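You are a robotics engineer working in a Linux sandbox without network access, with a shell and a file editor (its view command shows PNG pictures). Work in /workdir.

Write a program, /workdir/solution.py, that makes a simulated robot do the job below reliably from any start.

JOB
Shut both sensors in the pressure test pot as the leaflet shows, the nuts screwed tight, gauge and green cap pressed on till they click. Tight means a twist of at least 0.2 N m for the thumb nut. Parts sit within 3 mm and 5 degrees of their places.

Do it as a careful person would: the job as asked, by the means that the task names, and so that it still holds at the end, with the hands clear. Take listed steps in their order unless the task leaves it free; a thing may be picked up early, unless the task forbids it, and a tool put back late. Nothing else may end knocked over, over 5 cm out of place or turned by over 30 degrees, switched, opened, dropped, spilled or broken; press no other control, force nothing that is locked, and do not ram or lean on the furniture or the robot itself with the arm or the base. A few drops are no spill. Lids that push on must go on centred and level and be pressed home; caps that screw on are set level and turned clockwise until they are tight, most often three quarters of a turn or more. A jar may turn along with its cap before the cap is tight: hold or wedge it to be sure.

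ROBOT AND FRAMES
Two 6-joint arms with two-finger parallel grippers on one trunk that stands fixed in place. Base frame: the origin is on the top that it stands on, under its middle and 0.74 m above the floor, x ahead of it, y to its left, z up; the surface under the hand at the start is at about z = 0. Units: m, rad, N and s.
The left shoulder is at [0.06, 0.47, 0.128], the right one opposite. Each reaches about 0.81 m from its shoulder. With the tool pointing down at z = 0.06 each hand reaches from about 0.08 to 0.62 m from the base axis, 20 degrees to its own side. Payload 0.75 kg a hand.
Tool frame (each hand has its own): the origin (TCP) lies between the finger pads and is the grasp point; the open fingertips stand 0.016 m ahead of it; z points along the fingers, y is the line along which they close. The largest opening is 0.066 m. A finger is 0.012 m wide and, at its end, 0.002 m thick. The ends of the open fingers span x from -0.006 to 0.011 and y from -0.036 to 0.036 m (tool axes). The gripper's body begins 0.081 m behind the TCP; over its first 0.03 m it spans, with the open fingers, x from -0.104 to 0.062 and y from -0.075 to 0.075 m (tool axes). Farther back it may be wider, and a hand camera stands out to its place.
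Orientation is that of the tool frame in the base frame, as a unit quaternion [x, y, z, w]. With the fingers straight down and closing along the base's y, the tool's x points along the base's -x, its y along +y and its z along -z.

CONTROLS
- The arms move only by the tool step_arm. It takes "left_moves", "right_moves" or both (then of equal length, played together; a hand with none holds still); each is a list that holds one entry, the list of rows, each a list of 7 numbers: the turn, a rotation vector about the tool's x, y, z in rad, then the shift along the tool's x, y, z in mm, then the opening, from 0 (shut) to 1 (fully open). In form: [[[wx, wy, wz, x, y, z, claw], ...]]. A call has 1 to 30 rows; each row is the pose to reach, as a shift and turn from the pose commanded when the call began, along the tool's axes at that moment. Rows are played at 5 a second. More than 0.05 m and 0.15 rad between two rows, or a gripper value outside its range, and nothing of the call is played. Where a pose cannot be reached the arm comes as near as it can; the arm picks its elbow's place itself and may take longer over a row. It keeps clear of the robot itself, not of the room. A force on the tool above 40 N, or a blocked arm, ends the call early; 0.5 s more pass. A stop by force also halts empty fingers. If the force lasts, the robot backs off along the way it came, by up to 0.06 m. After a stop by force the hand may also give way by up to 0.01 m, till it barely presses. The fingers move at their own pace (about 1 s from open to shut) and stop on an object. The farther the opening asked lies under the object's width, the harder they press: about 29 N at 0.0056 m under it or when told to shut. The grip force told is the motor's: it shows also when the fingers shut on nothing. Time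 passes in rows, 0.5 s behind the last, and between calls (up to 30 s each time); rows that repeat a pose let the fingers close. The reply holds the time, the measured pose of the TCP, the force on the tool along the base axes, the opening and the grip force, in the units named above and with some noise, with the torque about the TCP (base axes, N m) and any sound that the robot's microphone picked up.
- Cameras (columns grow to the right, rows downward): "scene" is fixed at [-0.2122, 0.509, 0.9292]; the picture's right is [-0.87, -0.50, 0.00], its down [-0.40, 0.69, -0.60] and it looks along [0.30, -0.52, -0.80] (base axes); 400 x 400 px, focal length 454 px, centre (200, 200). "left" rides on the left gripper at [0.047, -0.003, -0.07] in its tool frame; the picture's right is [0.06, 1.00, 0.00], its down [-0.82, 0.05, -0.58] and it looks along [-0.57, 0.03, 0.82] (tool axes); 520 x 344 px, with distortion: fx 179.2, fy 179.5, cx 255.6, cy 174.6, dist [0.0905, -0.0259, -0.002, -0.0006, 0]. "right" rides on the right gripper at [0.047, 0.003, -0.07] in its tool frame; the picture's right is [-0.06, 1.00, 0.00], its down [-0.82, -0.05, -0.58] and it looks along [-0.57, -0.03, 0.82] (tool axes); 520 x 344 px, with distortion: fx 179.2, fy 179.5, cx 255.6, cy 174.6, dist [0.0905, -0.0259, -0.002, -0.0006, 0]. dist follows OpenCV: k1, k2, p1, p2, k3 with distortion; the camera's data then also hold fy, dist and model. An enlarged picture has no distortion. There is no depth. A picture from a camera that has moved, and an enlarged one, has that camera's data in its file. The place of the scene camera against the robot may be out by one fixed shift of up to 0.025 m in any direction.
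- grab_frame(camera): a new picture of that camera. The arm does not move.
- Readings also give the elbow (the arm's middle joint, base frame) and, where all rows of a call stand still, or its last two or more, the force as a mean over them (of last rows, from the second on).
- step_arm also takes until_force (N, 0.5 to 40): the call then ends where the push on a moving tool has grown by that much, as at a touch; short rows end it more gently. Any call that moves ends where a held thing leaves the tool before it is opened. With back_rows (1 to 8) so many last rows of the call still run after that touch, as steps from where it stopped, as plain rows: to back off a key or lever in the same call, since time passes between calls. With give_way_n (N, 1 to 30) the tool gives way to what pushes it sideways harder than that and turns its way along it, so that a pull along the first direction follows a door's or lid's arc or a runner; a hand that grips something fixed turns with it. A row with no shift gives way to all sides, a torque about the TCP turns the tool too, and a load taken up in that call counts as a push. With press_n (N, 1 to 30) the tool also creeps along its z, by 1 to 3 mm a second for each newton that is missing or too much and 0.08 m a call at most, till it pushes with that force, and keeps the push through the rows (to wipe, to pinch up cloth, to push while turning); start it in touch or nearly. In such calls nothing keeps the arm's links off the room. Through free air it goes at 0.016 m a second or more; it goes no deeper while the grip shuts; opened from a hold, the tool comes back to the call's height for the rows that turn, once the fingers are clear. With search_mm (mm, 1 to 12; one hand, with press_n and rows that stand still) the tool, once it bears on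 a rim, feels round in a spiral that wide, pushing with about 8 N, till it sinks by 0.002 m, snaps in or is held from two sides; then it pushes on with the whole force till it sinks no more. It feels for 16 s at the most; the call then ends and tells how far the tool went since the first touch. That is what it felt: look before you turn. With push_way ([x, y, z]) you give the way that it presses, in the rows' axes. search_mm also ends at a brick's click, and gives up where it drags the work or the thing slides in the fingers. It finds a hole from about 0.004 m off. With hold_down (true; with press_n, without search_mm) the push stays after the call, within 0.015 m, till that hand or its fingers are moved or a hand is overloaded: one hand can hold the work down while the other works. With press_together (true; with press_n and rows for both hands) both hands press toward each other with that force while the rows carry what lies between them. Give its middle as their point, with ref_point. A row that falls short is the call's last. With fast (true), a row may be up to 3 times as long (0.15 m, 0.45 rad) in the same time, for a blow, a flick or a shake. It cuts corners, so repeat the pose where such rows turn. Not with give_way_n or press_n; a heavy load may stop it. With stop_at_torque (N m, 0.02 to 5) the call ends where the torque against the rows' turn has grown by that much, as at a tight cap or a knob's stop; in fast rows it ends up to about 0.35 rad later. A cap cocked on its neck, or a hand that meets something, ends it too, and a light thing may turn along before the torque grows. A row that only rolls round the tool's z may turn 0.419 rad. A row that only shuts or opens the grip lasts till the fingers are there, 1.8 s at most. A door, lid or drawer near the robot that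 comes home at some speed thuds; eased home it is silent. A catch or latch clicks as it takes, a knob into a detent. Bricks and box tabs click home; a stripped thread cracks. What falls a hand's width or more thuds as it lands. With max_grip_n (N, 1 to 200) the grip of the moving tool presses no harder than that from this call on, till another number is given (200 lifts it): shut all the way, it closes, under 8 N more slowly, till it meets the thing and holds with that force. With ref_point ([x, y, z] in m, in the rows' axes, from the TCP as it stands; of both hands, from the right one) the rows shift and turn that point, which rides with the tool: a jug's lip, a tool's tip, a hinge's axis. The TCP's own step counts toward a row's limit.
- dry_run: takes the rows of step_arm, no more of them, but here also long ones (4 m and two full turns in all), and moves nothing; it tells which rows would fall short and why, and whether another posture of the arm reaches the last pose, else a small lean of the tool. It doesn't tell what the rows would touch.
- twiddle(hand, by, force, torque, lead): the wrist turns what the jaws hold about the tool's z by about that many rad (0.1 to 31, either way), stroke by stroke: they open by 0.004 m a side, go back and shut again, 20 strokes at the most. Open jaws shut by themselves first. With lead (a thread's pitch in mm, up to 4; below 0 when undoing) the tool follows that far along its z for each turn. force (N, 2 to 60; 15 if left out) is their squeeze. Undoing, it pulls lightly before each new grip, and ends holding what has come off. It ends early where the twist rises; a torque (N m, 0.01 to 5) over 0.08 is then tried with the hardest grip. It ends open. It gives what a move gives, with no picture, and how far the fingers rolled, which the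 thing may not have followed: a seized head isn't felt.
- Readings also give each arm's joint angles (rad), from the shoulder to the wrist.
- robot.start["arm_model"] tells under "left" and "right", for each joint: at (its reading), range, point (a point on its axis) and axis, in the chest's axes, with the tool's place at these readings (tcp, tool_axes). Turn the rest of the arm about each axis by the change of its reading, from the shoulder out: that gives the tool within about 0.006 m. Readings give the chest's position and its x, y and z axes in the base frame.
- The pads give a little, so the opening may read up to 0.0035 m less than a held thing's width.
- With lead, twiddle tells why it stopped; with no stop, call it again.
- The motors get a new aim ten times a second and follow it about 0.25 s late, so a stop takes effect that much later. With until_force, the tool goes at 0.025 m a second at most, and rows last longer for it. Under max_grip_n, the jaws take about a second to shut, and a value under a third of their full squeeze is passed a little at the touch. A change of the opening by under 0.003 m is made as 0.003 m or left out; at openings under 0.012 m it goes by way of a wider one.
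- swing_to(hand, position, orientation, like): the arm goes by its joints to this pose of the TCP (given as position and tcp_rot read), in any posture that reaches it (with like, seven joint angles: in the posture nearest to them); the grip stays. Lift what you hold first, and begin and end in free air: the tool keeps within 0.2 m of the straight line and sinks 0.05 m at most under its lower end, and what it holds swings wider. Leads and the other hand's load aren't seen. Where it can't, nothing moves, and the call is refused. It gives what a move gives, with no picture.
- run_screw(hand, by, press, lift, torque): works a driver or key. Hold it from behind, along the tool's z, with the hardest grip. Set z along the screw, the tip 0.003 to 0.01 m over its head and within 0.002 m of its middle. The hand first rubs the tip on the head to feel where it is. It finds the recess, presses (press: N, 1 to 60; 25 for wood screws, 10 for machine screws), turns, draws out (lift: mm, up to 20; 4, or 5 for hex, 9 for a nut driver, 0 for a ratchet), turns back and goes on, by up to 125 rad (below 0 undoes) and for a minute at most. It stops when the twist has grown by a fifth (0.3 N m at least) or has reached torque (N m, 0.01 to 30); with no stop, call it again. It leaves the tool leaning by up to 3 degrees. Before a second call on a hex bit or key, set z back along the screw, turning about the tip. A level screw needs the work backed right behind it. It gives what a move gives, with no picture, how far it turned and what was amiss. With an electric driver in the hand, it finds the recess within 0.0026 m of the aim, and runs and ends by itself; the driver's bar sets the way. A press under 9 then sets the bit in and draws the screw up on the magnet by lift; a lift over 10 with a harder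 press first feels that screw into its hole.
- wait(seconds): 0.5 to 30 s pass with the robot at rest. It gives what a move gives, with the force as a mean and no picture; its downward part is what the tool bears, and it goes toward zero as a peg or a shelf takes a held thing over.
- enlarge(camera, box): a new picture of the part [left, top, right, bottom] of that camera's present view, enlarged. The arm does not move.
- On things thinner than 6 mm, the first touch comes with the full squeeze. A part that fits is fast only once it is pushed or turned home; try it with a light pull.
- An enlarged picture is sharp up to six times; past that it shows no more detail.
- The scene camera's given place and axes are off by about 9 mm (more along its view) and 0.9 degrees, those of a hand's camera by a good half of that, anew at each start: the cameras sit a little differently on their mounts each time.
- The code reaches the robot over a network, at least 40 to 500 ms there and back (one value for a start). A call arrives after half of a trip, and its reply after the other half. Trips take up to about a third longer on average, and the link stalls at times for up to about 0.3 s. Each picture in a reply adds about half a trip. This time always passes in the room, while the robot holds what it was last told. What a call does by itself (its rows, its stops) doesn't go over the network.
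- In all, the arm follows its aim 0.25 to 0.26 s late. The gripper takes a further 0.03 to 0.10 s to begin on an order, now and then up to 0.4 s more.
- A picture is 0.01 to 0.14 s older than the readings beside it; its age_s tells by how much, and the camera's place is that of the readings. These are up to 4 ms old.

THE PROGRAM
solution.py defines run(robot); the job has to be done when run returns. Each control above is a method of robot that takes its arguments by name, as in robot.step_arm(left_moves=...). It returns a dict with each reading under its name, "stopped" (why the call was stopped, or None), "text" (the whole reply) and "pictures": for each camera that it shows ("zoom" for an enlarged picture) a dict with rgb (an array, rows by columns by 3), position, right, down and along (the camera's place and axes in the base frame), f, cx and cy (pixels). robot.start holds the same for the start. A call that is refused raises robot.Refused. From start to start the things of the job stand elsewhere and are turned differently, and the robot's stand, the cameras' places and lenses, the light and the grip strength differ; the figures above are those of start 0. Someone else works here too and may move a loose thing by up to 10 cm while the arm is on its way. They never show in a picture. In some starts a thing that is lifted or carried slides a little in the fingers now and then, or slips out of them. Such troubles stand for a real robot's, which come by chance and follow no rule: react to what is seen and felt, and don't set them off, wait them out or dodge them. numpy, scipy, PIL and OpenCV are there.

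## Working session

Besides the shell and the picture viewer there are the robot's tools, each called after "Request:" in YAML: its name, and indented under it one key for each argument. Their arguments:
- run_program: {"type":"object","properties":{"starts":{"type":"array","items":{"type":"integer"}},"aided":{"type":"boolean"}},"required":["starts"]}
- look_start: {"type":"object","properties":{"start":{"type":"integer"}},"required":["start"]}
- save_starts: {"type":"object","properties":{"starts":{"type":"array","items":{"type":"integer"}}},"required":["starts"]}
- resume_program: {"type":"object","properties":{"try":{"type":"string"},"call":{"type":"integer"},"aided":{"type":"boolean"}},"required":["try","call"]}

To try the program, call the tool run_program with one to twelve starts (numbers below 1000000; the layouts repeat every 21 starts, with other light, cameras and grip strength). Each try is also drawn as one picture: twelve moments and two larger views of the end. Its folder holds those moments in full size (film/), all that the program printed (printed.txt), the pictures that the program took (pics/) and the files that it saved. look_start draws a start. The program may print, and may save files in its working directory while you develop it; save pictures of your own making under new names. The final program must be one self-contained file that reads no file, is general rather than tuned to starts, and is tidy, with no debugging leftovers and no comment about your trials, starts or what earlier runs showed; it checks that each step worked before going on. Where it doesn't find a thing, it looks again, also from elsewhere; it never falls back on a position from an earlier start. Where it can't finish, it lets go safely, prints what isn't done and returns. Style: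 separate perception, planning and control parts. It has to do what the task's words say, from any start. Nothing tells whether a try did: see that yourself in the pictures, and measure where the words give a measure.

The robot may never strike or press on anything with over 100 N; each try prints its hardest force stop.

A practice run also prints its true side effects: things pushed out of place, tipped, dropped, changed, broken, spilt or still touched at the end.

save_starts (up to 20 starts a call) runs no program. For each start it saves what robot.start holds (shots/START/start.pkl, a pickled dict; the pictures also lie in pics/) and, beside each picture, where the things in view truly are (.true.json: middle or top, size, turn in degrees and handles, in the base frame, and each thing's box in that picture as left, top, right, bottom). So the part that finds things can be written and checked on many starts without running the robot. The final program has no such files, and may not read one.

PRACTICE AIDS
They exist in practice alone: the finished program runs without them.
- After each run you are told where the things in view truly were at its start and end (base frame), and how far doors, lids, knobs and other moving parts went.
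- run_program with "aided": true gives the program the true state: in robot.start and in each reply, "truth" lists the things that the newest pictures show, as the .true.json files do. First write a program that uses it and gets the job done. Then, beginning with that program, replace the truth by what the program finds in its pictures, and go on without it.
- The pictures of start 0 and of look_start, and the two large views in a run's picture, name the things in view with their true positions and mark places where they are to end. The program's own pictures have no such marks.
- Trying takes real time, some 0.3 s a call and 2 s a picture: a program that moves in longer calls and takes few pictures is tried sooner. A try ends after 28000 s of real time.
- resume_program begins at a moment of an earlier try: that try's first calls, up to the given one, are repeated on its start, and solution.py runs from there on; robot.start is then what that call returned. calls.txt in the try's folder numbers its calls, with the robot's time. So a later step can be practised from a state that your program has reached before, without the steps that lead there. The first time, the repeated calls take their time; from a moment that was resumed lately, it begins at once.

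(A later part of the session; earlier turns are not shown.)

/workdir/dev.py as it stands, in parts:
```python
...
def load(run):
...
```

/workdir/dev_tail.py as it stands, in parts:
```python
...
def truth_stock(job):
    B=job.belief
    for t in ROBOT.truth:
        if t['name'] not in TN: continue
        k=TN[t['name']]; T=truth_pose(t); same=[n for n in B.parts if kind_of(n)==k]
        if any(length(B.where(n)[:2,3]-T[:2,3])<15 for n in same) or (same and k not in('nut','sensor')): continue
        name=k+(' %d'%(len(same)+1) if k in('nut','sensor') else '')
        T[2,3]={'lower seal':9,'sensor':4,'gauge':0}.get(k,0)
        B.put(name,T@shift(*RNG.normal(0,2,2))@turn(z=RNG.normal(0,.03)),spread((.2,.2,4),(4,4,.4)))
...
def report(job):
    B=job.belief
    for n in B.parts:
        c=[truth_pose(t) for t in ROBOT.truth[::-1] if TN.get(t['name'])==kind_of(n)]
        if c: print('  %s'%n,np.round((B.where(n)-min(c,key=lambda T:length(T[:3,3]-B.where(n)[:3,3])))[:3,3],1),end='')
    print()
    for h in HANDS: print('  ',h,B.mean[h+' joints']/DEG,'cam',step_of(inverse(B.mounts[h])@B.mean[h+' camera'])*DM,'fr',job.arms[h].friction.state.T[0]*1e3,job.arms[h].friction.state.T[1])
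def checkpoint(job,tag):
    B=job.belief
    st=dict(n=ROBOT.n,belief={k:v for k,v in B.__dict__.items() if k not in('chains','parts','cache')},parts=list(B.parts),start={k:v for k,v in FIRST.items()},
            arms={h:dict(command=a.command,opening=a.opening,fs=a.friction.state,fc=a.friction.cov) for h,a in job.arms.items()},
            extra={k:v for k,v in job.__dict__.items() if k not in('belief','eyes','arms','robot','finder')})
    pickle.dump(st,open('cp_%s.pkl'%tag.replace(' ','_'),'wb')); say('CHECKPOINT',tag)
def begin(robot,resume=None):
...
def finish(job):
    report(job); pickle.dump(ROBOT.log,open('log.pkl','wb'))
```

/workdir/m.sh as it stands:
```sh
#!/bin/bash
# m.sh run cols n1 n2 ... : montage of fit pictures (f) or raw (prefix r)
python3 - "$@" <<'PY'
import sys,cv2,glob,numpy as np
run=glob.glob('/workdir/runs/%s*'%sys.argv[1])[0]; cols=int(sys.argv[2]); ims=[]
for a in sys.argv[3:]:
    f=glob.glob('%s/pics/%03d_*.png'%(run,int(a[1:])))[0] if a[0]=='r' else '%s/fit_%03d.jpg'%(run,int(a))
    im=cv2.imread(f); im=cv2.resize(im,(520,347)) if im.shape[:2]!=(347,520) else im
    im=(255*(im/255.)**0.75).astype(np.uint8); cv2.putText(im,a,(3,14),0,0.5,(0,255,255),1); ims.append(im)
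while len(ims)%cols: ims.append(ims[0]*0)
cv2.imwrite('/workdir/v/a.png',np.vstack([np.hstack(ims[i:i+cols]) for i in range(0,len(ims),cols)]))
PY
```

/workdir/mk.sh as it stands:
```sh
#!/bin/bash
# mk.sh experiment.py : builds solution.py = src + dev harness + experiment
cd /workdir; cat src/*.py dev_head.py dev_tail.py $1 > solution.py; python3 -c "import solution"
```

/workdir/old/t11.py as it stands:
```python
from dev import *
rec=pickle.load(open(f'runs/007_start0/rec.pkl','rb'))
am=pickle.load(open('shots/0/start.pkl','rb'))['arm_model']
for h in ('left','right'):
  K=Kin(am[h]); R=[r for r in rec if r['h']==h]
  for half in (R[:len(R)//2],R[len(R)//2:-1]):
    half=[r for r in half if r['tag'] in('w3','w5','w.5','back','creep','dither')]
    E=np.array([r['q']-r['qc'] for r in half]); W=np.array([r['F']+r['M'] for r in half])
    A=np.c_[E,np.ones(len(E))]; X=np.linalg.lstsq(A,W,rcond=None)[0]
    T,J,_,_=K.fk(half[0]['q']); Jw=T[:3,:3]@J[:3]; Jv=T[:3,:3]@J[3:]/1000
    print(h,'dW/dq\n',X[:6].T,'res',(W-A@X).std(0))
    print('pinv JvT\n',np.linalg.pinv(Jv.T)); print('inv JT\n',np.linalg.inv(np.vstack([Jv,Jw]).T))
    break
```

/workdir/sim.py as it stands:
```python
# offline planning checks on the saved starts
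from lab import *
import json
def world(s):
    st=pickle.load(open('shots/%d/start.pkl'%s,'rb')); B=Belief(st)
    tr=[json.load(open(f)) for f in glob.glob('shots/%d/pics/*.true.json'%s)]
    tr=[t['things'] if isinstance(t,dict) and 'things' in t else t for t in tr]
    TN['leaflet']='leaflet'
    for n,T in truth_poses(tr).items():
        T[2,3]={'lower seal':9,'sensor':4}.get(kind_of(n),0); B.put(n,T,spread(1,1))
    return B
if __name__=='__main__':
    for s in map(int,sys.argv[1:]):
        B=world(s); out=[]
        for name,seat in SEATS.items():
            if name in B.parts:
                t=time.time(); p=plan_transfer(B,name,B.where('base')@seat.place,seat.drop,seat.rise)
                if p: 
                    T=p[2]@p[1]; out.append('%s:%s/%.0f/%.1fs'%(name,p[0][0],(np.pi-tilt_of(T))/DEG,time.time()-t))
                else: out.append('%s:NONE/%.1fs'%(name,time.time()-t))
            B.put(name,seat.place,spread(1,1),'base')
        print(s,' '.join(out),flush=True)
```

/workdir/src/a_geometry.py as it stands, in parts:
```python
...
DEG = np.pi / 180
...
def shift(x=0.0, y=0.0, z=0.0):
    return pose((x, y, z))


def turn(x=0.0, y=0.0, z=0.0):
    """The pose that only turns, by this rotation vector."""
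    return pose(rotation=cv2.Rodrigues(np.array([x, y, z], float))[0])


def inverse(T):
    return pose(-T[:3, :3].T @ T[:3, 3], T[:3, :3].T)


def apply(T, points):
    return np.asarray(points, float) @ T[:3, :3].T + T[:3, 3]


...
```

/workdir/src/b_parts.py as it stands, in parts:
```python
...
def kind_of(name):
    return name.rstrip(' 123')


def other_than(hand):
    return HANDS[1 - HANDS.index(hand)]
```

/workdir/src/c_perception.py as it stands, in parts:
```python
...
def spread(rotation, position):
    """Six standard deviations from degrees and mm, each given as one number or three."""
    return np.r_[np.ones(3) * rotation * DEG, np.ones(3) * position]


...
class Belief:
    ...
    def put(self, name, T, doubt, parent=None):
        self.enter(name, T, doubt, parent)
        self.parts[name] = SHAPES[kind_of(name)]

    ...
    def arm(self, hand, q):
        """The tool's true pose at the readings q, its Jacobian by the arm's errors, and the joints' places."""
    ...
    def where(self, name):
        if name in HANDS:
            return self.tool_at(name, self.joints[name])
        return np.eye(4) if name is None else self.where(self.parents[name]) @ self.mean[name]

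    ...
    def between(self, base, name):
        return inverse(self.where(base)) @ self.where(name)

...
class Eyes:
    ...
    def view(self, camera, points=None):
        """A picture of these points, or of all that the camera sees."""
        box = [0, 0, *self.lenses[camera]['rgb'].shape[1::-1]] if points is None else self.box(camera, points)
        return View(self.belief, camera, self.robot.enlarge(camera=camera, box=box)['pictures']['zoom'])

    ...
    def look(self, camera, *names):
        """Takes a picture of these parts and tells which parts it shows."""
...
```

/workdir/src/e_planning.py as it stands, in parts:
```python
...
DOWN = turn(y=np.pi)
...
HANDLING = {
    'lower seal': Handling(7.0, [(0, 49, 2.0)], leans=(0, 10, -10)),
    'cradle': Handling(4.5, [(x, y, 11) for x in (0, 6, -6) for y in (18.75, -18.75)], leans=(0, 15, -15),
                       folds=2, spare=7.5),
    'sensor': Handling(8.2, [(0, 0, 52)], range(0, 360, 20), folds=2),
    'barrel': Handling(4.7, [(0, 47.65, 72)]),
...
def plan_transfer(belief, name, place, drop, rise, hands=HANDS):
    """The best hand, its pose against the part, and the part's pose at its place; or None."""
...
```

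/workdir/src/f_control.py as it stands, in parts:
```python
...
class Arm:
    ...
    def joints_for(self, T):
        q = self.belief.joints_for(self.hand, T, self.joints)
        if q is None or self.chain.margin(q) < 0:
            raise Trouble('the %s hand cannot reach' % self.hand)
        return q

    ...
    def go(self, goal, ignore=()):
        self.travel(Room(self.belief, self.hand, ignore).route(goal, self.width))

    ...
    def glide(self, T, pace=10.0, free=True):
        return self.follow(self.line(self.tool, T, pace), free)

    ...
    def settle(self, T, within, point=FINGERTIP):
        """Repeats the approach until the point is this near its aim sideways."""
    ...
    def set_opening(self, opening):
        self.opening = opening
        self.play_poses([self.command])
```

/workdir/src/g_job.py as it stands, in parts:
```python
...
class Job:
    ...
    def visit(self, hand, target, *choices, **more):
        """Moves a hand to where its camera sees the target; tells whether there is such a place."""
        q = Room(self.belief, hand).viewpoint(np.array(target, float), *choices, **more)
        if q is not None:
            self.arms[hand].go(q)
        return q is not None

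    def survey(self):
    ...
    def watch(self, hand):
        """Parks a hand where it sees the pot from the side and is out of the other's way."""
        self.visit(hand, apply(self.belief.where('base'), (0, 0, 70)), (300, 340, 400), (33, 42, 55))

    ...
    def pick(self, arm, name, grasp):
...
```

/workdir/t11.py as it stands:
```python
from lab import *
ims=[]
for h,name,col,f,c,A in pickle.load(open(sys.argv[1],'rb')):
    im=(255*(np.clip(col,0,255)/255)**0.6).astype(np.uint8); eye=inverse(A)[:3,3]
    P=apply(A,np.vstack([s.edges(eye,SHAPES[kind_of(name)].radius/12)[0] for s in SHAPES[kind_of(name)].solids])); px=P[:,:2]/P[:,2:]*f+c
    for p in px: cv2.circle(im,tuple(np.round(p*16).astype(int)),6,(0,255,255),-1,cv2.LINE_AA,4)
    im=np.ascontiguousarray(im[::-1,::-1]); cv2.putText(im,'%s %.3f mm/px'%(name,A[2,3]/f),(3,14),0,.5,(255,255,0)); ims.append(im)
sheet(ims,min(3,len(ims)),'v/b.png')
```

```bash
cd /workdir; python3 - <<'E'
import json,glob
for f in glob.glob('shots/0/pics/*.true.json'):
    t=json.load(open(f)); t=t['things'] if isinstance(t,dict) and 'things' in t else t
    for x in t: print(f[-20:],x)
E
```

```text
/000_scene.true.json {'name': 'test pot base', 'centre': [0.195, -0.022, 0.065], 'size': [0.148, 0.178, 0.13], 'yaw': -90.0, 'tilt': 0, 'foot_top_z': [0.0, 0.13], 'box': [124, 155, 193, 225]}
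/000_scene.true.json {'name': 'lower seal', 'centre': [0.031, 0.144, 0.012], 'size': [0.105, 0.105, 0.006], 'yaw': -80.0, 'tilt': 0, 'foot_top_z': [0.009, 0.015], 'box': [156, 262, 205, 307]}
/000_scene.true.json {'name': 'sensor cradle', 'centre': [-0.01, 0.258, 0.01], 'size': [0.074, 0.042, 0.02], 'yaw': -88.0, 'tilt': 0, 'foot_top_z': [0.0, 0.02], 'box': [149, 317, 186, 362]}
/000_scene.true.json {'name': 'finished sensor', 'centre': [0.041, -0.19, 0.038], 'size': [0.068, 0.012, 0.068], 'yaw': -68.0, 'tilt': 0, 'foot_top_z': [0.004, 0.072], 'box': [243, 162, 250, 187]}
/000_scene.true.json {'name': 'finished sensor', 'centre': [0.072, -0.177, 0.038], 'size': [0.068, 0.012, 0.068], 'yaw': -68.0, 'tilt': 0, 'foot_top_z': [0.004, 0.072], 'box': [230, 161, 237, 187]}
/000_scene.true.json {'name': 'clear barrel', 'centre': [0.189, 0.306, 0.045], 'size': [0.1, 0.1, 0.09], 'yaw': -89.0, 'tilt': 0, 'foot_top_z': [0.0, 0.09], 'box': [40, 271, 100, 336]}
/000_scene.true.json {'name': 'upper seal', 'centre': [0.254, 0.171, 0.004], 'size': [0.108, 0.108, 0.008], 'yaw': -85.0, 'tilt': 0, 'foot_top_z': [0.0, 0.008], 'box': [67, 230, 116, 272]}
/000_scene.true.json {'name': 'pot lid', 'centre': [0.273, -0.213, 0.018], 'size': [0.144, 0.144, 0.035], 'yaw': -80.0, 'tilt': 0, 'foot_top_z': [0.0, 0.035], 'box': [147, 122, 200, 161]}
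/000_scene.true.json {'name': 'thumb nut', 'centre': [0.216, -0.366, 0.008], 'size': [0.025, 0.025, 0.015], 'yaw': -96.0, 'tilt': 0, 'foot_top_z': [0.0, 0.015], 'box': [215, 110, 224, 119]}
/000_scene.true.json {'name': 'thumb nut', 'centre': [0.164, -0.373, 0.008], 'size': [0.025, 0.025, 0.015], 'yaw': -81.0, 'tilt': 0, 'foot_top_z': [0.0, 0.015], 'box': [232, 115, 241, 124]}
/000_scene.true.json {'name': 'thumb nut', 'centre': [0.292, -0.349, 0.008], 'size': [0.025, 0.025, 0.015], 'yaw': -85.0, 'tilt': 0, 'foot_top_z': [0.0, 0.015], 'box': [189, 105, 198, 113]}
/000_scene.true.json {'name': 'pressure gauge', 'centre': [0.085, -0.254, 0.027], 'size': [0.05, 0.05, 0.043], 'yaw': -68.0, 'tilt': 0, 'foot_top_z': [0.005, 0.048], 'box': [233, 140, 253, 160]}
/000_scene.true.json {'name': 'safety goggles', 'centre': [0.6, 0.54, 0.037], 'size': [0.164, 0.159, 0.076], 'yaw': -76.0, 'tilt': 1, 'foot_top_z': [-0.001, 0.076]}
/000_scene.true.json {'name': 'sensor holder', 'centre': [0.068, -0.212, 0.008], 'size': [0.15, 0.068, 0.016], 'yaw': -68.0, 'tilt': 0, 'foot_top_z': [0.0, 0.016], 'box': [224, 146, 256, 195]}
/000_scene.true.json {'name': 'leaflet', 'centre': [0.499, -0.048, 0.133], 'size': [0.42, 0.193, 0.265], 'yaw': -98.0, 'tilt': 0, 'foot_top_z': [0.0, 0.265], 'box': [0, 20, 149, 218]}
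/000_right.true.json {'name': 'test pot base', 'centre': [0.195, -0.022, 0.065], 'size': [0.148, 0.178, 0.13], 'yaw': -90.0, 'tilt': 0, 'foot_top_z': [0.0, 0.13], 'box': [466, -10, 527, 42]}
/000_right.true.json {'name': 'lower seal', 'centre': [0.031, 0.144, 0.012], 'size': [0.105, 0.105, 0.006], 'yaw': -80.0, 'tilt': 0, 'foot_top_z': [0.009, 0.015]}
/000_right.true.json {'name': 'sensor cradle', 'centre': [-0.01, 0.258, 0.01], 'size': [0.074, 0.042, 0.02], 'yaw': -88.0, 'tilt': 0, 'foot_top_z': [0.0, 0.02]}
/000_right.true.json {'name': 'finished sensor', 'centre': [0.041, -0.19, 0.038], 'size': [0.068, 0.012, 0.068], 'yaw': -68.0, 'tilt': 0, 'foot_top_z': [0.004, 0.072]}
/000_right.true.json {'name': 'finished sensor', 'centre': [0.072, -0.177, 0.038], 'size': [0.068, 0.012, 0.068], 'yaw': -68.0, 'tilt': 0, 'foot_top_z': [0.004, 0.072]}
/000_right.true.json {'name': 'clear barrel', 'centre': [0.189, 0.306, 0.045], 'size': [0.1, 0.1, 0.09], 'yaw': -89.0, 'tilt': 0, 'foot_top_z': [0.0, 0.09]}
/000_right.true.json {'name': 'upper seal', 'centre': [0.254, 0.171, 0.004], 'size': [0.108, 0.108, 0.008], 'yaw': -85.0, 'tilt': 0, 'foot_top_z': [0.0, 0.008]}
/000_right.true.json {'name': 'pot lid', 'centre': [0.273, -0.213, 0.018], 'size': [0.144, 0.144, 0.035], 'yaw': -80.0, 'tilt': 0, 'foot_top_z': [0.0, 0.035], 'box': [306, -10, 423, 97]}
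/000_right.true.json {'name': 'thumb nut', 'centre': [0.216, -0.366, 0.008], 'size': [0.025, 0.025, 0.015], 'yaw': -96.0, 'tilt': 0, 'foot_top_z': [0.0, 0.015], 'box': [240, -7, 259, 4]}
/000_right.true.json {'name': 'thumb nut', 'centre': [0.164, -0.373, 0.008], 'size': [0.025, 0.025, 0.015], 'yaw': -81.0, 'tilt': 0, 'foot_top_z': [0.0, 0.015]}
/000_right.true.json {'name': 'thumb nut', 'centre': [0.292, -0.349, 0.008], 'size': [0.025, 0.025, 0.015], 'yaw': -85.0, 'tilt': 0, 'foot_top_z': [0.0, 0.015], 'box': [255, 52, 271, 72]}
/000_right.true.json {'name': 'pressure gauge', 'centre': [0.085, -0.254, 0.027], 'size': [0.05, 0.05, 0.043], 'yaw': -68.0, 'tilt': 0, 'foot_top_z': [0.005, 0.048]}
/000_right.true.json {'name': 'safety goggles', 'centre': [0.6, 0.54, 0.037], 'size': [0.164, 0.159, 0.076], 'yaw': -76.0, 'tilt': 1, 'foot_top_z': [-0.001, 0.076]}
/000_right.true.json {'name': 'sensor holder', 'centre': [0.068, -0.212, 0.008], 'size': [0.15, 0.068, 0.016], 'yaw': -68.0, 'tilt': 0, 'foot_top_z': [0.0, 0.016]}
/000_right.true.json {'name': 'leaflet', 'centre': [0.499, -0.048, 0.133], 'size': [0.42, 0.193, 0.265], 'yaw': -98.0, 'tilt': 0, 'foot_top_z': [0.0, 0.265], 'box': [297, 109, 530, 322]}
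s/000_left.true.json {'name': 'test pot base', 'centre': [0.195, -0.022, 0.065], 'size': [0.148, 0.178, 0.13], 'yaw': -90.0, 'tilt': 0, 'foot_top_z': [0.0, 0.13]}
s/000_left.true.json {'name': 'lower seal', 'centre': [0.031, 0.144, 0.012], 'size': [0.105, 0.105, 0.006], 'yaw': -80.0, 'tilt': 0, 'foot_top_z': [0.009, 0.015]}
s/000_left.true.json {'name': 'sensor cradle', 'centre': [-0.01, 0.258, 0.01], 'size': [0.074, 0.042, 0.02], 'yaw': -88.0, 'tilt': 0, 'foot_top_z': [0.0, 0.02]}
s/000_left.true.json {'name': 'finished sensor', 'centre': [0.041, -0.19, 0.038], 'size': [0.068, 0.012, 0.068], 'yaw': -68.0, 'tilt': 0, 'foot_top_z': [0.004, 0.072]}
s/000_left.true.json {'name': 'finished sensor', 'centre': [0.072, -0.177, 0.038], 'size': [0.068, 0.012, 0.068], 'yaw': -68.0, 'tilt': 0, 'foot_top_z': [0.004, 0.072]}
s/000_left.true.json {'name': 'clear barrel', 'centre': [0.189, 0.306, 0.045], 'size': [0.1, 0.1, 0.09], 'yaw': -89.0, 'tilt': 0, 'foot_top_z': [0.0, 0.09]}
s/000_left.true.json {'name': 'upper seal', 'centre': [0.254, 0.171, 0.004], 'size': [0.108, 0.108, 0.008], 'yaw': -85.0, 'tilt': 0, 'foot_top_z': [0.0, 0.008]}
s/000_left.true.json {'name': 'pot lid', 'centre': [0.273, -0.213, 0.018], 'size': [0.144, 0.144, 0.035], 'yaw': -80.0, 'tilt': 0, 'foot_top_z': [0.0, 0.035]}
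s/000_left.true.json {'name': 'thumb nut', 'centre': [0.216, -0.366, 0.008], 'size': [0.025, 0.025, 0.015], 'yaw': -96.0, 'tilt': 0, 'foot_top_z': [0.0, 0.015]}
s/000_left.true.json {'name': 'thumb nut', 'centre': [0.164, -0.373, 0.008], 'size': [0.025, 0.025, 0.015], 'yaw': -81.0, 'tilt': 0, 'foot_top_z': [0.0, 0.015]}
s/000_left.true.json {'name': 'thumb nut', 'centre': [0.292, -0.349, 0.008], 'size': [0.025, 0.025, 0.015], 'yaw': -85.0, 'tilt': 0, 'foot_top_z': [0.0, 0.015]}
s/000_left.true.json {'name': 'pressure gauge', 'centre': [0.085, -0.254, 0.027], 'size': [0.05, 0.05, 0.043], 'yaw': -68.0, 'tilt': 0, 'foot_top_z': [0.005, 0.048]}
s/000_left.true.json {'name': 'safety goggles', 'centre': [0.6, 0.54, 0.037], 'size': [0.164, 0.159, 0.076], 'yaw': -76.0, 'tilt': 1, 'foot_top_z': [-0.001, 0.076], 'box': [239, 154, 317, 213]}
s/000_left.true.json {'name': 'sensor holder', 'centre': [0.068, -0.212, 0.008], 'size': [0.15, 0.068, 0.016], 'yaw': -68.0, 'tilt': 0, 'foot_top_z': [0.0, 0.016]}
s/000_left.true.json {'name': 'leaflet', 'centre': [0.499, -0.048, 0.133], 'size': [0.42, 0.193, 0.265], 'yaw': -98.0, 'tilt': 0, 'foot_top_z': [0.0, 0.265], 'box': [-20, 75, 89, 198]}
```

```bash
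cd /workdir; sed -i "s/'sensor':4,'gauge':0}/'sensor':4,'gauge':5}/" dev_tail.py; sed -i "s/{'lower seal':9,'sensor':4}/{'lower seal':9,'sensor':4,'gauge':5}/" sim.py
cat > x.py <<'E'
def run(robot):
    job=begin(robot); B=job.belief; shots=[]
    try:
        job.survey(); checkpoint(job,'survey'); report(job)
        for name in ('nut 1','cap','gauge','sensor 2','lid','upper seal'):
            src=B.where(name); hand='left' if src[1,3]>0 else 'right'; side=np.sign(src[1,3]); o=other_than(hand)
            _,grasp,_=plan_transfer(B,name,src,0,30,[hand]); arm=job.arms[hand]
            if not shots or shots[-1][0]!=hand: job.watch(o)
            job.pick(arm,name,grasp); back=arm.joints
            for lean in (25,80):
                T=shift(230,side*110,230)@turn(z=-side*90*DEG)@DOWN@turn(y=-lean*DEG)
                arm.go(B.joints_for(hand,T))
                if lean==25 and (not shots or shots[-1][0]!=hand): job.visit(o,(230,side*90,215),(230,270),(0,10),heading=side*90*DEG,turns=[0])
                job.eyes.look(hand,name)
                v=job.eyes.view(o,apply(B.where(name),np.vstack([B.parts[name].points,[[0,0,-5]]])))
                shots.append((hand,name,v.colour,v.f,v.centre,B.between(o+' camera',name)))
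            arm.go(back)
            T=src@inverse(B.mean[name]); arm.settle(shift(z=17)@T,0.8); arm.glide(T,4,free=False); arm.set_opening(HANDLING[kind_of(name)].loose)
            B.put(name,src,spread((.2,.2,4),(2,2,.4))); arm.glide(shift(z=40)@arm.tool,free=False); job.eyes.look(hand,name)
    except Exception: traceback.print_exc(file=__import__('sys').stdout)
    pickle.dump(shots,open('under.pkl','wb'))
    finish(job)
E
./mk.sh x.py
```

```text
(no output)
```

Request:
run_program:
  starts: [0]
  aided: true

```text
start 0: the program ran to its end; ended at 127 s after 51 calls; force stops 0; side effects: none; picture: runs/021_start0/film.png
truly, at the start (base frame, m): test pot base middle [0.195, -0.022, 0.065], turned -90.0 degrees; lower seal middle [0.031, 0.144, 0.012], turned -80.0 degrees; sensor cradle middle [-0.01, 0.258, 0.01], turned -88.0 degrees; finished sensor middle [0.041, -0.19, 0.038], turned -68.0 degrees; finished sensor middle [0.072, -0.177, 0.038], turned -68.0 degrees; clear barrel middle [0.189, 0.306, 0.045], turned -89.0 degrees; upper seal middle [0.254, 0.171, 0.004], turned -85.0 degrees; pot lid middle [0.273, -0.213, 0.018], turned -80.0 degrees; thumb nut middle [0.216, -0.366, 0.008], turned -96.0 degrees; thumb nut middle [0.164, -0.373, 0.008], turned -81.0 degrees; thumb nut middle [0.292, -0.349, 0.008], turned -85.0 degrees; pressure gauge middle [0.085, -0.254, 0.027], turned -68.0 degrees; safety goggles middle [0.6, 0.54, 0.037], turned -76.0 degrees; sensor holder middle [0.068, -0.212, 0.008], turned -68.0 degrees; leaflet middle [0.499, -0.048, 0.133], turned -98.0 degrees
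truly, at the end (base frame, m): test pot base middle [0.195, -0.022, 0.065], turned -90.0 degrees; lower seal middle [0.031, 0.144, 0.012], turned -80.0 degrees; sensor cradle middle [-0.01, 0.258, 0.01], turned -88.0 degrees; finished sensor middle [0.041, -0.19, 0.038], turned -68.0 degrees; finished sensor middle [0.072, -0.177, 0.038], turned -68.0 degrees; clear barrel middle [0.189, 0.306, 0.045], turned -89.0 degrees; upper seal middle [0.254, 0.171, 0.004], turned -85.0 degrees; pot lid middle [0.273, -0.213, 0.018], turned -80.0 degrees; thumb nut middle [0.216, -0.365, 0.008], turned -90.0 degrees; thumb nut middle [0.164, -0.373, 0.008], turned -81.0 degrees; thumb nut middle [0.292, -0.349, 0.008], turned -85.0 degrees; pressure gauge middle [0.085, -0.254, 0.027], turned -68.0 degrees; inlet cap middle [0.099, -0.336, 0.007], turned -66.0 degrees; sensor holder middle [0.068, -0.212, 0.008], turned -68.0 degrees; leaflet middle [0.499, -0.048, 0.133], turned -98.0 degrees; seal rest middle [0.031, 0.144, 0.005], turned -80.0 degrees
-0.8  0.4]  upper seal [ 1.8 -0.9 -0.6]  lid [ 0.6 -1.6 -0. ]  nut 1 [ 0.5 -2.3  0.1]  nut 2 [ 0.5 -2.2 -0.1]  nut 3 [ 0.7 -2.7 -0.1]  gauge [ 0.6 -1.7  0.2]  holder [-0.1 -0.9  0.1]  leaflet [-2.5  0.1  0. ]  cap [ 0.1 -1.5 -0.2]
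   left [ 0.85  0.86 -0.47 -2.44 -0.12  1.31  0.    0.31 -0.06 -0.11 -0.24  0.  ] cam [ 0.2   0.08  0.23 -6.13 -1.49  1.75] fr [ 0.45  1.42 -4.    2.1  -0.51 -2.43] [1.02 1.13 0.96 0.96 0.98 0.91]
   right [ 1.02  0.7  -0.05 -2.75 -0.42  0.13 -0.    0.04 -0.14 -0.09 -0.03 -0.  ] cam [ 0.14 -0.06 -0.5   3.81  1.13 -5.12] fr [-1.92 -0.39 -0.43  1.66 -0.98 -1.88] [1.01 1.07 1.02 0.98 0.95 0.95]
[21] pick nut 1 right at [ 216.1  -371.8    21.14] lean 0 q [ 0.54 -0.3   2.64  0.05  0.79  2.24]
[24] look right nut 1:89/0.69/7 !nut 2:19/0.53/1
[27] look right nut 1:114/0.67/0
[32] look right nut 1:121/0.77/4
[32] held: width 23.9 vs plan [ 3.93 -0.78  1.65 -0.13  0.22 -0.74] sd [0.43 0.64 1.69 0.25 0.13 0.5 ]
[36] look right nut 1:116/0.72/0
[39] look right nut 1:117/0.76/0
[49] look right nut 1:101/0.58/1
[49] pick cap right at [ 106.83 -336.19   19.97] lean 15 q [ 0.95 -0.32  2.69  0.28  0.95  0.65]
[51] look right !cap:48/0.44/0
Traceback (most recent call last):
  File "solution.py", line 1443, in run
    job.pick(arm,name,grasp); back=arm.joints
    ~~~~~~~~^^^^^^^^^^^^^^^^
  File "solution.py", line 1345, in <lambda>
    setattr(cls,name,lambda self,*a,**k: fn(orig,self,*a,**k))
                                         ~~^^^^^^^^^^^^^^^^^^
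  File "solution.py", line 1398, in _
    orig(self,arm,name,grasp)
    ~~~~^^^^^^^^^^^^^^^^^^^^^
  File "solution.py", line 1264, in pick
    raise Trouble('the %s is not where it was' % name)
<run_path>.Trouble: the cap is not where it was
  base [ 1.9 -0.7 -0.1]  lower seal [ 1.7 -0.3  0.2]  cradle [0.9 0.4 0.1]  sensor 1 [ 1.4 -1.8  0. ]  sensor 2 [ 1.1 -2.3  0.1]  barrel [ 2.5 -0.5  0.4]  upper seal [ 2.1 -0.5 -0.5]  lid [ 1.3 -1.2 -0. ]  nut 1 [ 0.6 -1.   0. ]  nut 2 [ 1.3 -1.9 -0.1]  nut 3 [ 1.4 -2.2 -0.1]  gauge [ 1.2 -1.4  0.1]  holder [ 0.5 -0.7  0.1]  leaflet [-2.5  0.1  0. ]  cap [ 0.8 -1.3 -0.2]
   left [ 0.79  0.84 -0.46 -2.44 -0.11  1.31  0.    0.31 -0.07 -0.1  -0.23  0.  ] cam [ 0.21  0.08  0.23 -6.13 -1.48  1.75] fr [-1.89  2.04  1.84  9.2  -5.28 -5.85] [1.02 1.02 1.13 0.76 1.   0.76]
   right [ 0.96  0.79  0.01 -2.76 -0.41  0.02  0.    0.01 -0.29 -0.14 -0.18 -0.  ] cam [ 0.1  -0.08 -0.51  3.83  1.12 -5.13] fr [-2.41 -2.19 -0.21  1.15  0.62  0.28] [0.94 1.04 1.05 0.9  1.18 1.15]
```

```bash
cd /workdir; python3 t11.py runs/021_start0/under.pkl; ./m.sh 021 3 24 27 32 36 49 51; python3 - <<'E'
import cv2,numpy as np
a=cv2.imread('/workdir/v/a.png'); b=cv2.imread('/workdir/v/b.png')
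b=np.pad(b,((0,0),(0,a.shape[1]-b.shape[1]),(0,0)))
cv2.imwrite('/workdir/v/a.png',np.vstack([a,b]))
E
```

```text
(no output)
```

View /workdir/v/a.png

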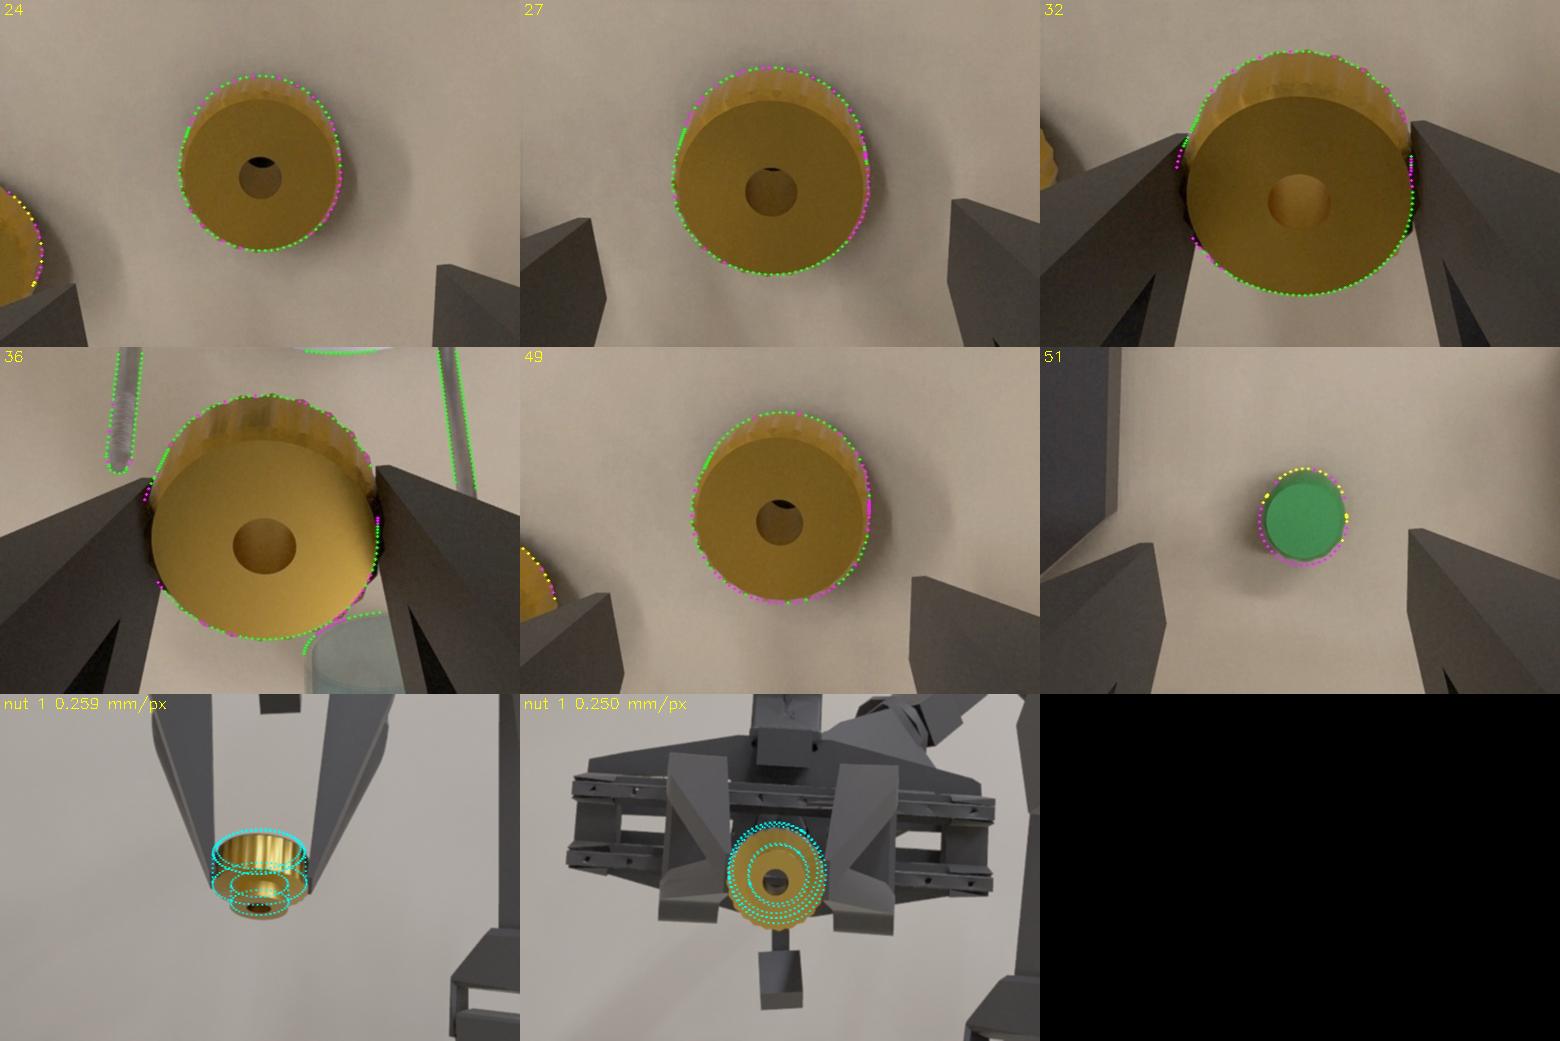

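```bash
cd /workdir; grep -n CHECKPOINT runs/021_start0/printed.txt; python3 - <<'E'
s=open('x.py').read()
s=s.replace("job=begin(robot);","job=begin(robot,'/workdir/runs/021_start0/cp_survey.pkl');").replace("job.survey(); checkpoint(job,'survey'); report(job)","Eyes.SHARES.update(cap=0.3,nut=0.45)").replace("('nut 1','cap'","('cap'").replace("for lean in (25,80)","for lean in (0,25,80)").replace("if lean==25 and","if lean==0 and")
s=s.replace("Traceback","")
open('x.py','w').write(s)
E
./mk.sh x.py
```

```text
9:[20] CHECKPOINT survey
```

Request:
resume_program:
  try: "021_start0"
  call: 20
  aided: true

```text
start 0: the program ran to its end; ended at 70 s after 15 calls; force stops 0; side effects: none; picture: runs/022_start0/film.png
truly, at the start (base frame, m): test pot base middle [0.195, -0.022, 0.065], turned -90.0 degrees; lower seal middle [0.031, 0.144, 0.012], turned -80.0 degrees; sensor cradle middle [-0.01, 0.258, 0.01], turned -88.0 degrees; finished sensor middle [0.041, -0.19, 0.038], turned -68.0 degrees; finished sensor middle [0.072, -0.177, 0.038], turned -68.0 degrees; clear barrel middle [0.189, 0.306, 0.045], turned -89.0 degrees; upper seal middle [0.254, 0.171, 0.004], turned -85.0 degrees; pot lid middle [0.273, -0.213, 0.018], turned -80.0 degrees; thumb nut middle [0.216, -0.366, 0.008], turned -96.0 degrees; thumb nut middle [0.164, -0.373, 0.008], turned -81.0 degrees; thumb nut middle [0.292, -0.349, 0.008], turned -85.0 degrees; pressure gauge middle [0.085, -0.254, 0.027], turned -68.0 degrees; safety goggles middle [0.6, 0.54, 0.037], turned -76.0 degrees; sensor holder middle [0.068, -0.212, 0.008], turned -68.0 degrees; leaflet middle [0.499, -0.048, 0.133], turned -98.0 degrees
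truly, at the end (base frame, m): test pot base middle [0.195, -0.022, 0.065], turned -90.0 degrees; lower seal middle [0.031, 0.144, 0.012], turned -80.0 degrees; sensor cradle middle [-0.01, 0.258, 0.01], turned -88.0 degrees; finished sensor middle [0.041, -0.19, 0.038], turned -68.0 degrees; finished sensor middle [0.072, -0.177, 0.038], turned -68.0 degrees; clear barrel middle [0.189, 0.306, 0.045], turned -89.0 degrees; upper seal middle [0.254, 0.171, 0.004], turned -85.0 degrees; pot lid middle [0.273, -0.213, 0.018], turned -80.0 degrees; thumb nut middle [0.216, -0.366, 0.008], turned -96.0 degrees; thumb nut middle [0.164, -0.373, 0.008], turned -81.0 degrees; thumb nut middle [0.292, -0.349, 0.008], turned -85.0 degrees; pressure gauge middle [0.085, -0.254, 0.027], turned -68.0 degrees; inlet cap middle [0.099, -0.336, 0.007], turned -66.0 degrees; sensor holder middle [0.068, -0.212, 0.008], turned -68.0 degrees; seal rest middle [0.031, 0.144, 0.005], turned -80.0 degrees; leaflet middle [0.499, -0.048, 0.133], turned -98.0 degrees
[21] pick cap right at [ 106.14 -336.44   20.  ] lean 15 q [ 0.95 -0.32  2.7   0.28  0.95  0.65]
[23] look right cap:49/0.59/1
[26] look right cap:61/0.52/1
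[34] settle 1.0 False tries 7 [-15.04 -12.28  36.4 ] 5.46 deg
Traceback (most recent call last):
  File "solution.py", line 1443, in run
    job.pick(arm,name,grasp); back=arm.joints
    ~~~~~~~~^^^^^^^^^^^^^^^^
  File "solution.py", line 1345, in <lambda>
    setattr(cls,name,lambda self,*a,**k: fn(orig,self,*a,**k))
                                         ~~^^^^^^^^^^^^^^^^^^
  File "solution.py", line 1398, in _
    orig(self,arm,name,grasp)
    ~~~~^^^^^^^^^^^^^^^^^^^^^
  File "solution.py", line 1270, in pick
    raise Trouble('the fingers missed the %s' % name)
<run_path>.Trouble: the fingers missed the cap
  base [ 1.6 -0.9 -0.2]  lower seal [ 1.4 -0.4  0.2]  cradle [0.8 0.3 0.1]  sensor 1 [ 0.9 -1.9  0.1]  sensor 2 [ 0.6 -2.4  0.1]  barrel [ 2.4 -0.7  0.4]  upper seal [ 1.9 -0.7 -0.6]  lid [ 0.8 -1.5 -0. ]  nut 1 [ 0.6 -2.2  0.1]  nut 2 [ 0.7 -2.1 -0.1]  nut 3 [ 0.8 -2.6 -0.1]  gauge [ 0.8 -1.6  0.1]  holder [ 0.  -0.8  0.1]  leaflet [-2.5  0.1  0. ]  cap [ 0.2 -1.5 -0.4]
   left [ 0.84  0.84 -0.46 -2.44 -0.12  1.31  0.    0.31 -0.06 -0.1  -0.24  0.  ] cam [ 0.2   0.08  0.23 -6.13 -1.49  1.75] fr [-0.48  4.15  0.12  1.64 -1.15  1.32] [1.02 1.   1.06 0.95 0.98 0.89]
   right [ 1.01  0.66  0.02 -2.75 -0.41  0.11 -0.    0.13 -0.24 -0.09 -0.14 -0.  ] cam [ 0.14 -0.06 -0.5   3.8   1.15 -5.16] fr [ -11.13  347.55  162.28   23.81 -712.69 -123.48] [0.99 2.5  1.37 1.01 1.43 1.4 ]
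```

```bash
cd /workdir; python3 - <<'E'
import pickle,numpy as np
np.set_printoptions(precision=3,suppress=True,linewidth=170)
L=pickle.load(open('runs/022_start0/log.pkl','rb'))
for n,k,kw,r in L:
    if k=='step_arm': print(n,len(kw['right_moves'][0]) if 'right_moves' in kw else 'L',r['right_position'],r['right_joint angles'],r['right_contact_force'],r['stopped']); 
for n,k,kw,r in L:
    if n in (27,28,29): print(r['text'][:1500])
print(pickle.load(open('shots/0/start.pkl','rb'))['arm_model']['right']['range'])
E
```

```text
21 L [0.1697, -0.1215, 0.2462] [1.237, -0.175, 0.0, 1.737, 0.054, 1.281, -0.033] [1.0, 2.6, 0.9] None
22 19 [0.102, -0.3295, 0.0788] [0.953, -0.489, 0.0, 2.587, 0.253, 1.222, 0.719] [4.4, 6.0, 1.1] None
24 6 [0.1023, -0.3319, 0.0578] [0.946, -0.442, 0.0, 2.635, 0.262, 1.127, 0.698] [0.7, 2.2, 1.5] None
25 7 [0.1019, -0.3322, 0.0495] [0.948, -0.408, 0.0, 2.649, 0.264, 1.091, 0.686] [-0.5, 2.2, 1.8] None
27 5 [0.1011, -0.3322, 0.0455] [0.955, -0.401, 0.0, 2.662, 0.267, 1.07, 0.686] [0.7, -0.6, 4.8] None
28 7 [0.1008, -0.3327, 0.0448] [0.955, -0.398, 0.0, 2.662, 0.267, 1.07, 0.684] [-1.1, 0.2, 3.3] None
29 7 [0.0949, -0.3377, 0.0485] [0.953, -0.401, 0.0, 2.658, 0.272, 1.119, 0.689] [1.1, 5.6, -7.0] None
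30 7 [0.0893, -0.3418, 0.0557] [0.955, -0.415, 0.0, 2.646, 0.276, 1.182, 0.696] [1.6, 7.7, -7.3] None
31 7 [0.0885, -0.342, 0.0567] [0.955, -0.421, 0.0, 2.646, 0.276, 1.187, 0.698] [1.3, 7.7, -6.8] None
32 7 [0.0884, -0.342, 0.057] [0.955, -0.421, 0.0, 2.644, 0.276, 1.189, 0.7] [2.2, 7.2, -6.0] None
33 7 [0.0874, -0.343, 0.0583] [0.956, -0.421, 0.0, 2.641, 0.276, 1.203, 0.7] [1.3, 5.2, -6.7] None
34 7 [0.0874, -0.3429, 0.0586] [0.956, -0.421, 0.0, 2.641, 0.276, 1.204, 0.702] [0.8, 5.3, -6.1] None
35 1 [0.087, -0.3441, 0.0591] [0.956, -0.421, 0.0, 2.641, 0.272, 1.21, 0.705] [1.0, 1.0, -4.0] None
t: 60.5
left_position: [0.1669, 0.1476, 0.219]
left_tcp_rot: [0.555, 0.758, -0.213, 0.269]
left_contact_force: [-0.1, 0.8, 0.0]
left_ft_torque: [-0.06, 0.02, -0.02]
left_gripper_width: 0.066
left_grasp_force: 0.1
left_joint angles: [1.218, -0.476, 0.0, 2.215, 0.084, 0.707, -0.091]
left_elbow: [0.0311, 0.549, 0.4218]
right_position: [0.1011, -0.3322, 0.0455]
right_tcp_rot: [-0.058, 0.988, 0.007, -0.143]
right_contact_force: [0.7, -0.6, 4.8]
right_ft_torque: [-0.17, 0.11, 0.07]
right_gripper_width: 0.0281
right_grasp_force: 0.0
right_joint angles: [0.955, -0.401, 0.0, 2.662, 0.267, 1.07, 0.686]
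right_elbow: [0.024, -0.5209, 0.4273]
right hand out of reach, approached as far as the arm can: row 2 (row 2: the arm would meet the robot's body; short by 0.006 m and 0.0 rad)
right joints allow a turn about the tool's z of: [0.349, 0.0]
chest position: [0.0, 0.0, 0.128]
chest axes: [[1.0, 0.0, 0.0], [0.0, 1.0, 0.0], [0.0, 0.0, 1.0]]
t: 61.6
left_position: [0.1669, 0.1476, 0.219]
left_tcp_rot: [0.555, 0.758, -0.213, 0.269]
left_contact_force: [-0.7, 1.2, -0.5]
left_ft_torque: [-0.03, 0.0, 0.0]
left_gripper_width: 0.066
left_grasp_force: 0.0
left_joint angles: [1.218, -0.476, 0.0, 2.215, 0.084, 0.707, -0.091]
left_elbow: [0.0311, 0.549, 0.4218]
right_position: [0.1008, -0.3327, 0.0448]
right_tcp_rot: [-0.058, 0.988, 0.006, -0.145]
right_contact_force: [-1.1, 0.2, 3.3]
right_ft_torque: [-0.16, 0.08, 0.04]
right_gripper_width: 0.0281
right_grasp_force: 0.1
right_joint angles: [0.955, -0.398, 0.0, 2.662, 0.267, 1.07, 0.684]
right_elbow: [0.0248, -0.5202, 0.4281]
right hand out of reach, approached as far as the arm can: row 1 (row 1: the arm would meet the robot's body; short by 0.007 m and 0.017 rad)
right joints allow a turn about the tool's z of: [0.349, 0.0]
chest position: [0.0, 0.0, 0.128]
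chest axes: [[1.0, 0.0, 0.0], [0.0, 1.0, 0.0], [0.0, 0.0, 1.0]]
t: 62.8
left_position: [0.1669, 0.1476, 0.219]
left_tcp_rot: [0.555, 0.758, -0.213, 0.269]
left_contact_force: [0.4, 0.4, -0.9]
left_ft_torque: [-0.06, 0.0, -0.02]
left_gripper_width: 0.066
left_grasp_force: 0.0
left_joint angles: [1.218, -0.476, 0.0, 2.215, 0.084, 0.707, -0.091]
left_elbow: [0.0311, 0.549, 0.4218]
right_position: [0.0949, -0.3377, 0.0485]
right_tcp_rot: [-0.057, 0.985, -0.007, -0.161]
right_contact_force: [1.1, 5.6, -7.0]
right_ft_torque: [0.07, -0.16, 0.02]
right_gripper_width: 0.027
right_grasp_force: 0.0
right_joint angles: [0.953, -0.401, 0.0, 2.658, 0.272, 1.119, 0.689]
right_elbow: [0.0242, -0.5211, 0.427]
right hand out of reach, approached as far as the arm can: row 2 (row 2: the arm would meet the robot's body; short by 0.012 m and 0.0 rad)
right joints allow a turn about the tool's z of: [0.175, 0.0]
chest position: [0.0, 0.0, 0.128]
chest axes: [[1.0, 0.0, 0.0], [0.0, 1.0, 0.0], [0.0, 0.0, 1.0]]
[[-3.05433, 3.05433], [-1.81514, 1.22173], [0.0, 0.0], [0.03491, 3.10669], [-3.05433, 3.05433], [-1.8326, 2.19911], [-3.05433, 3.05433]]
```

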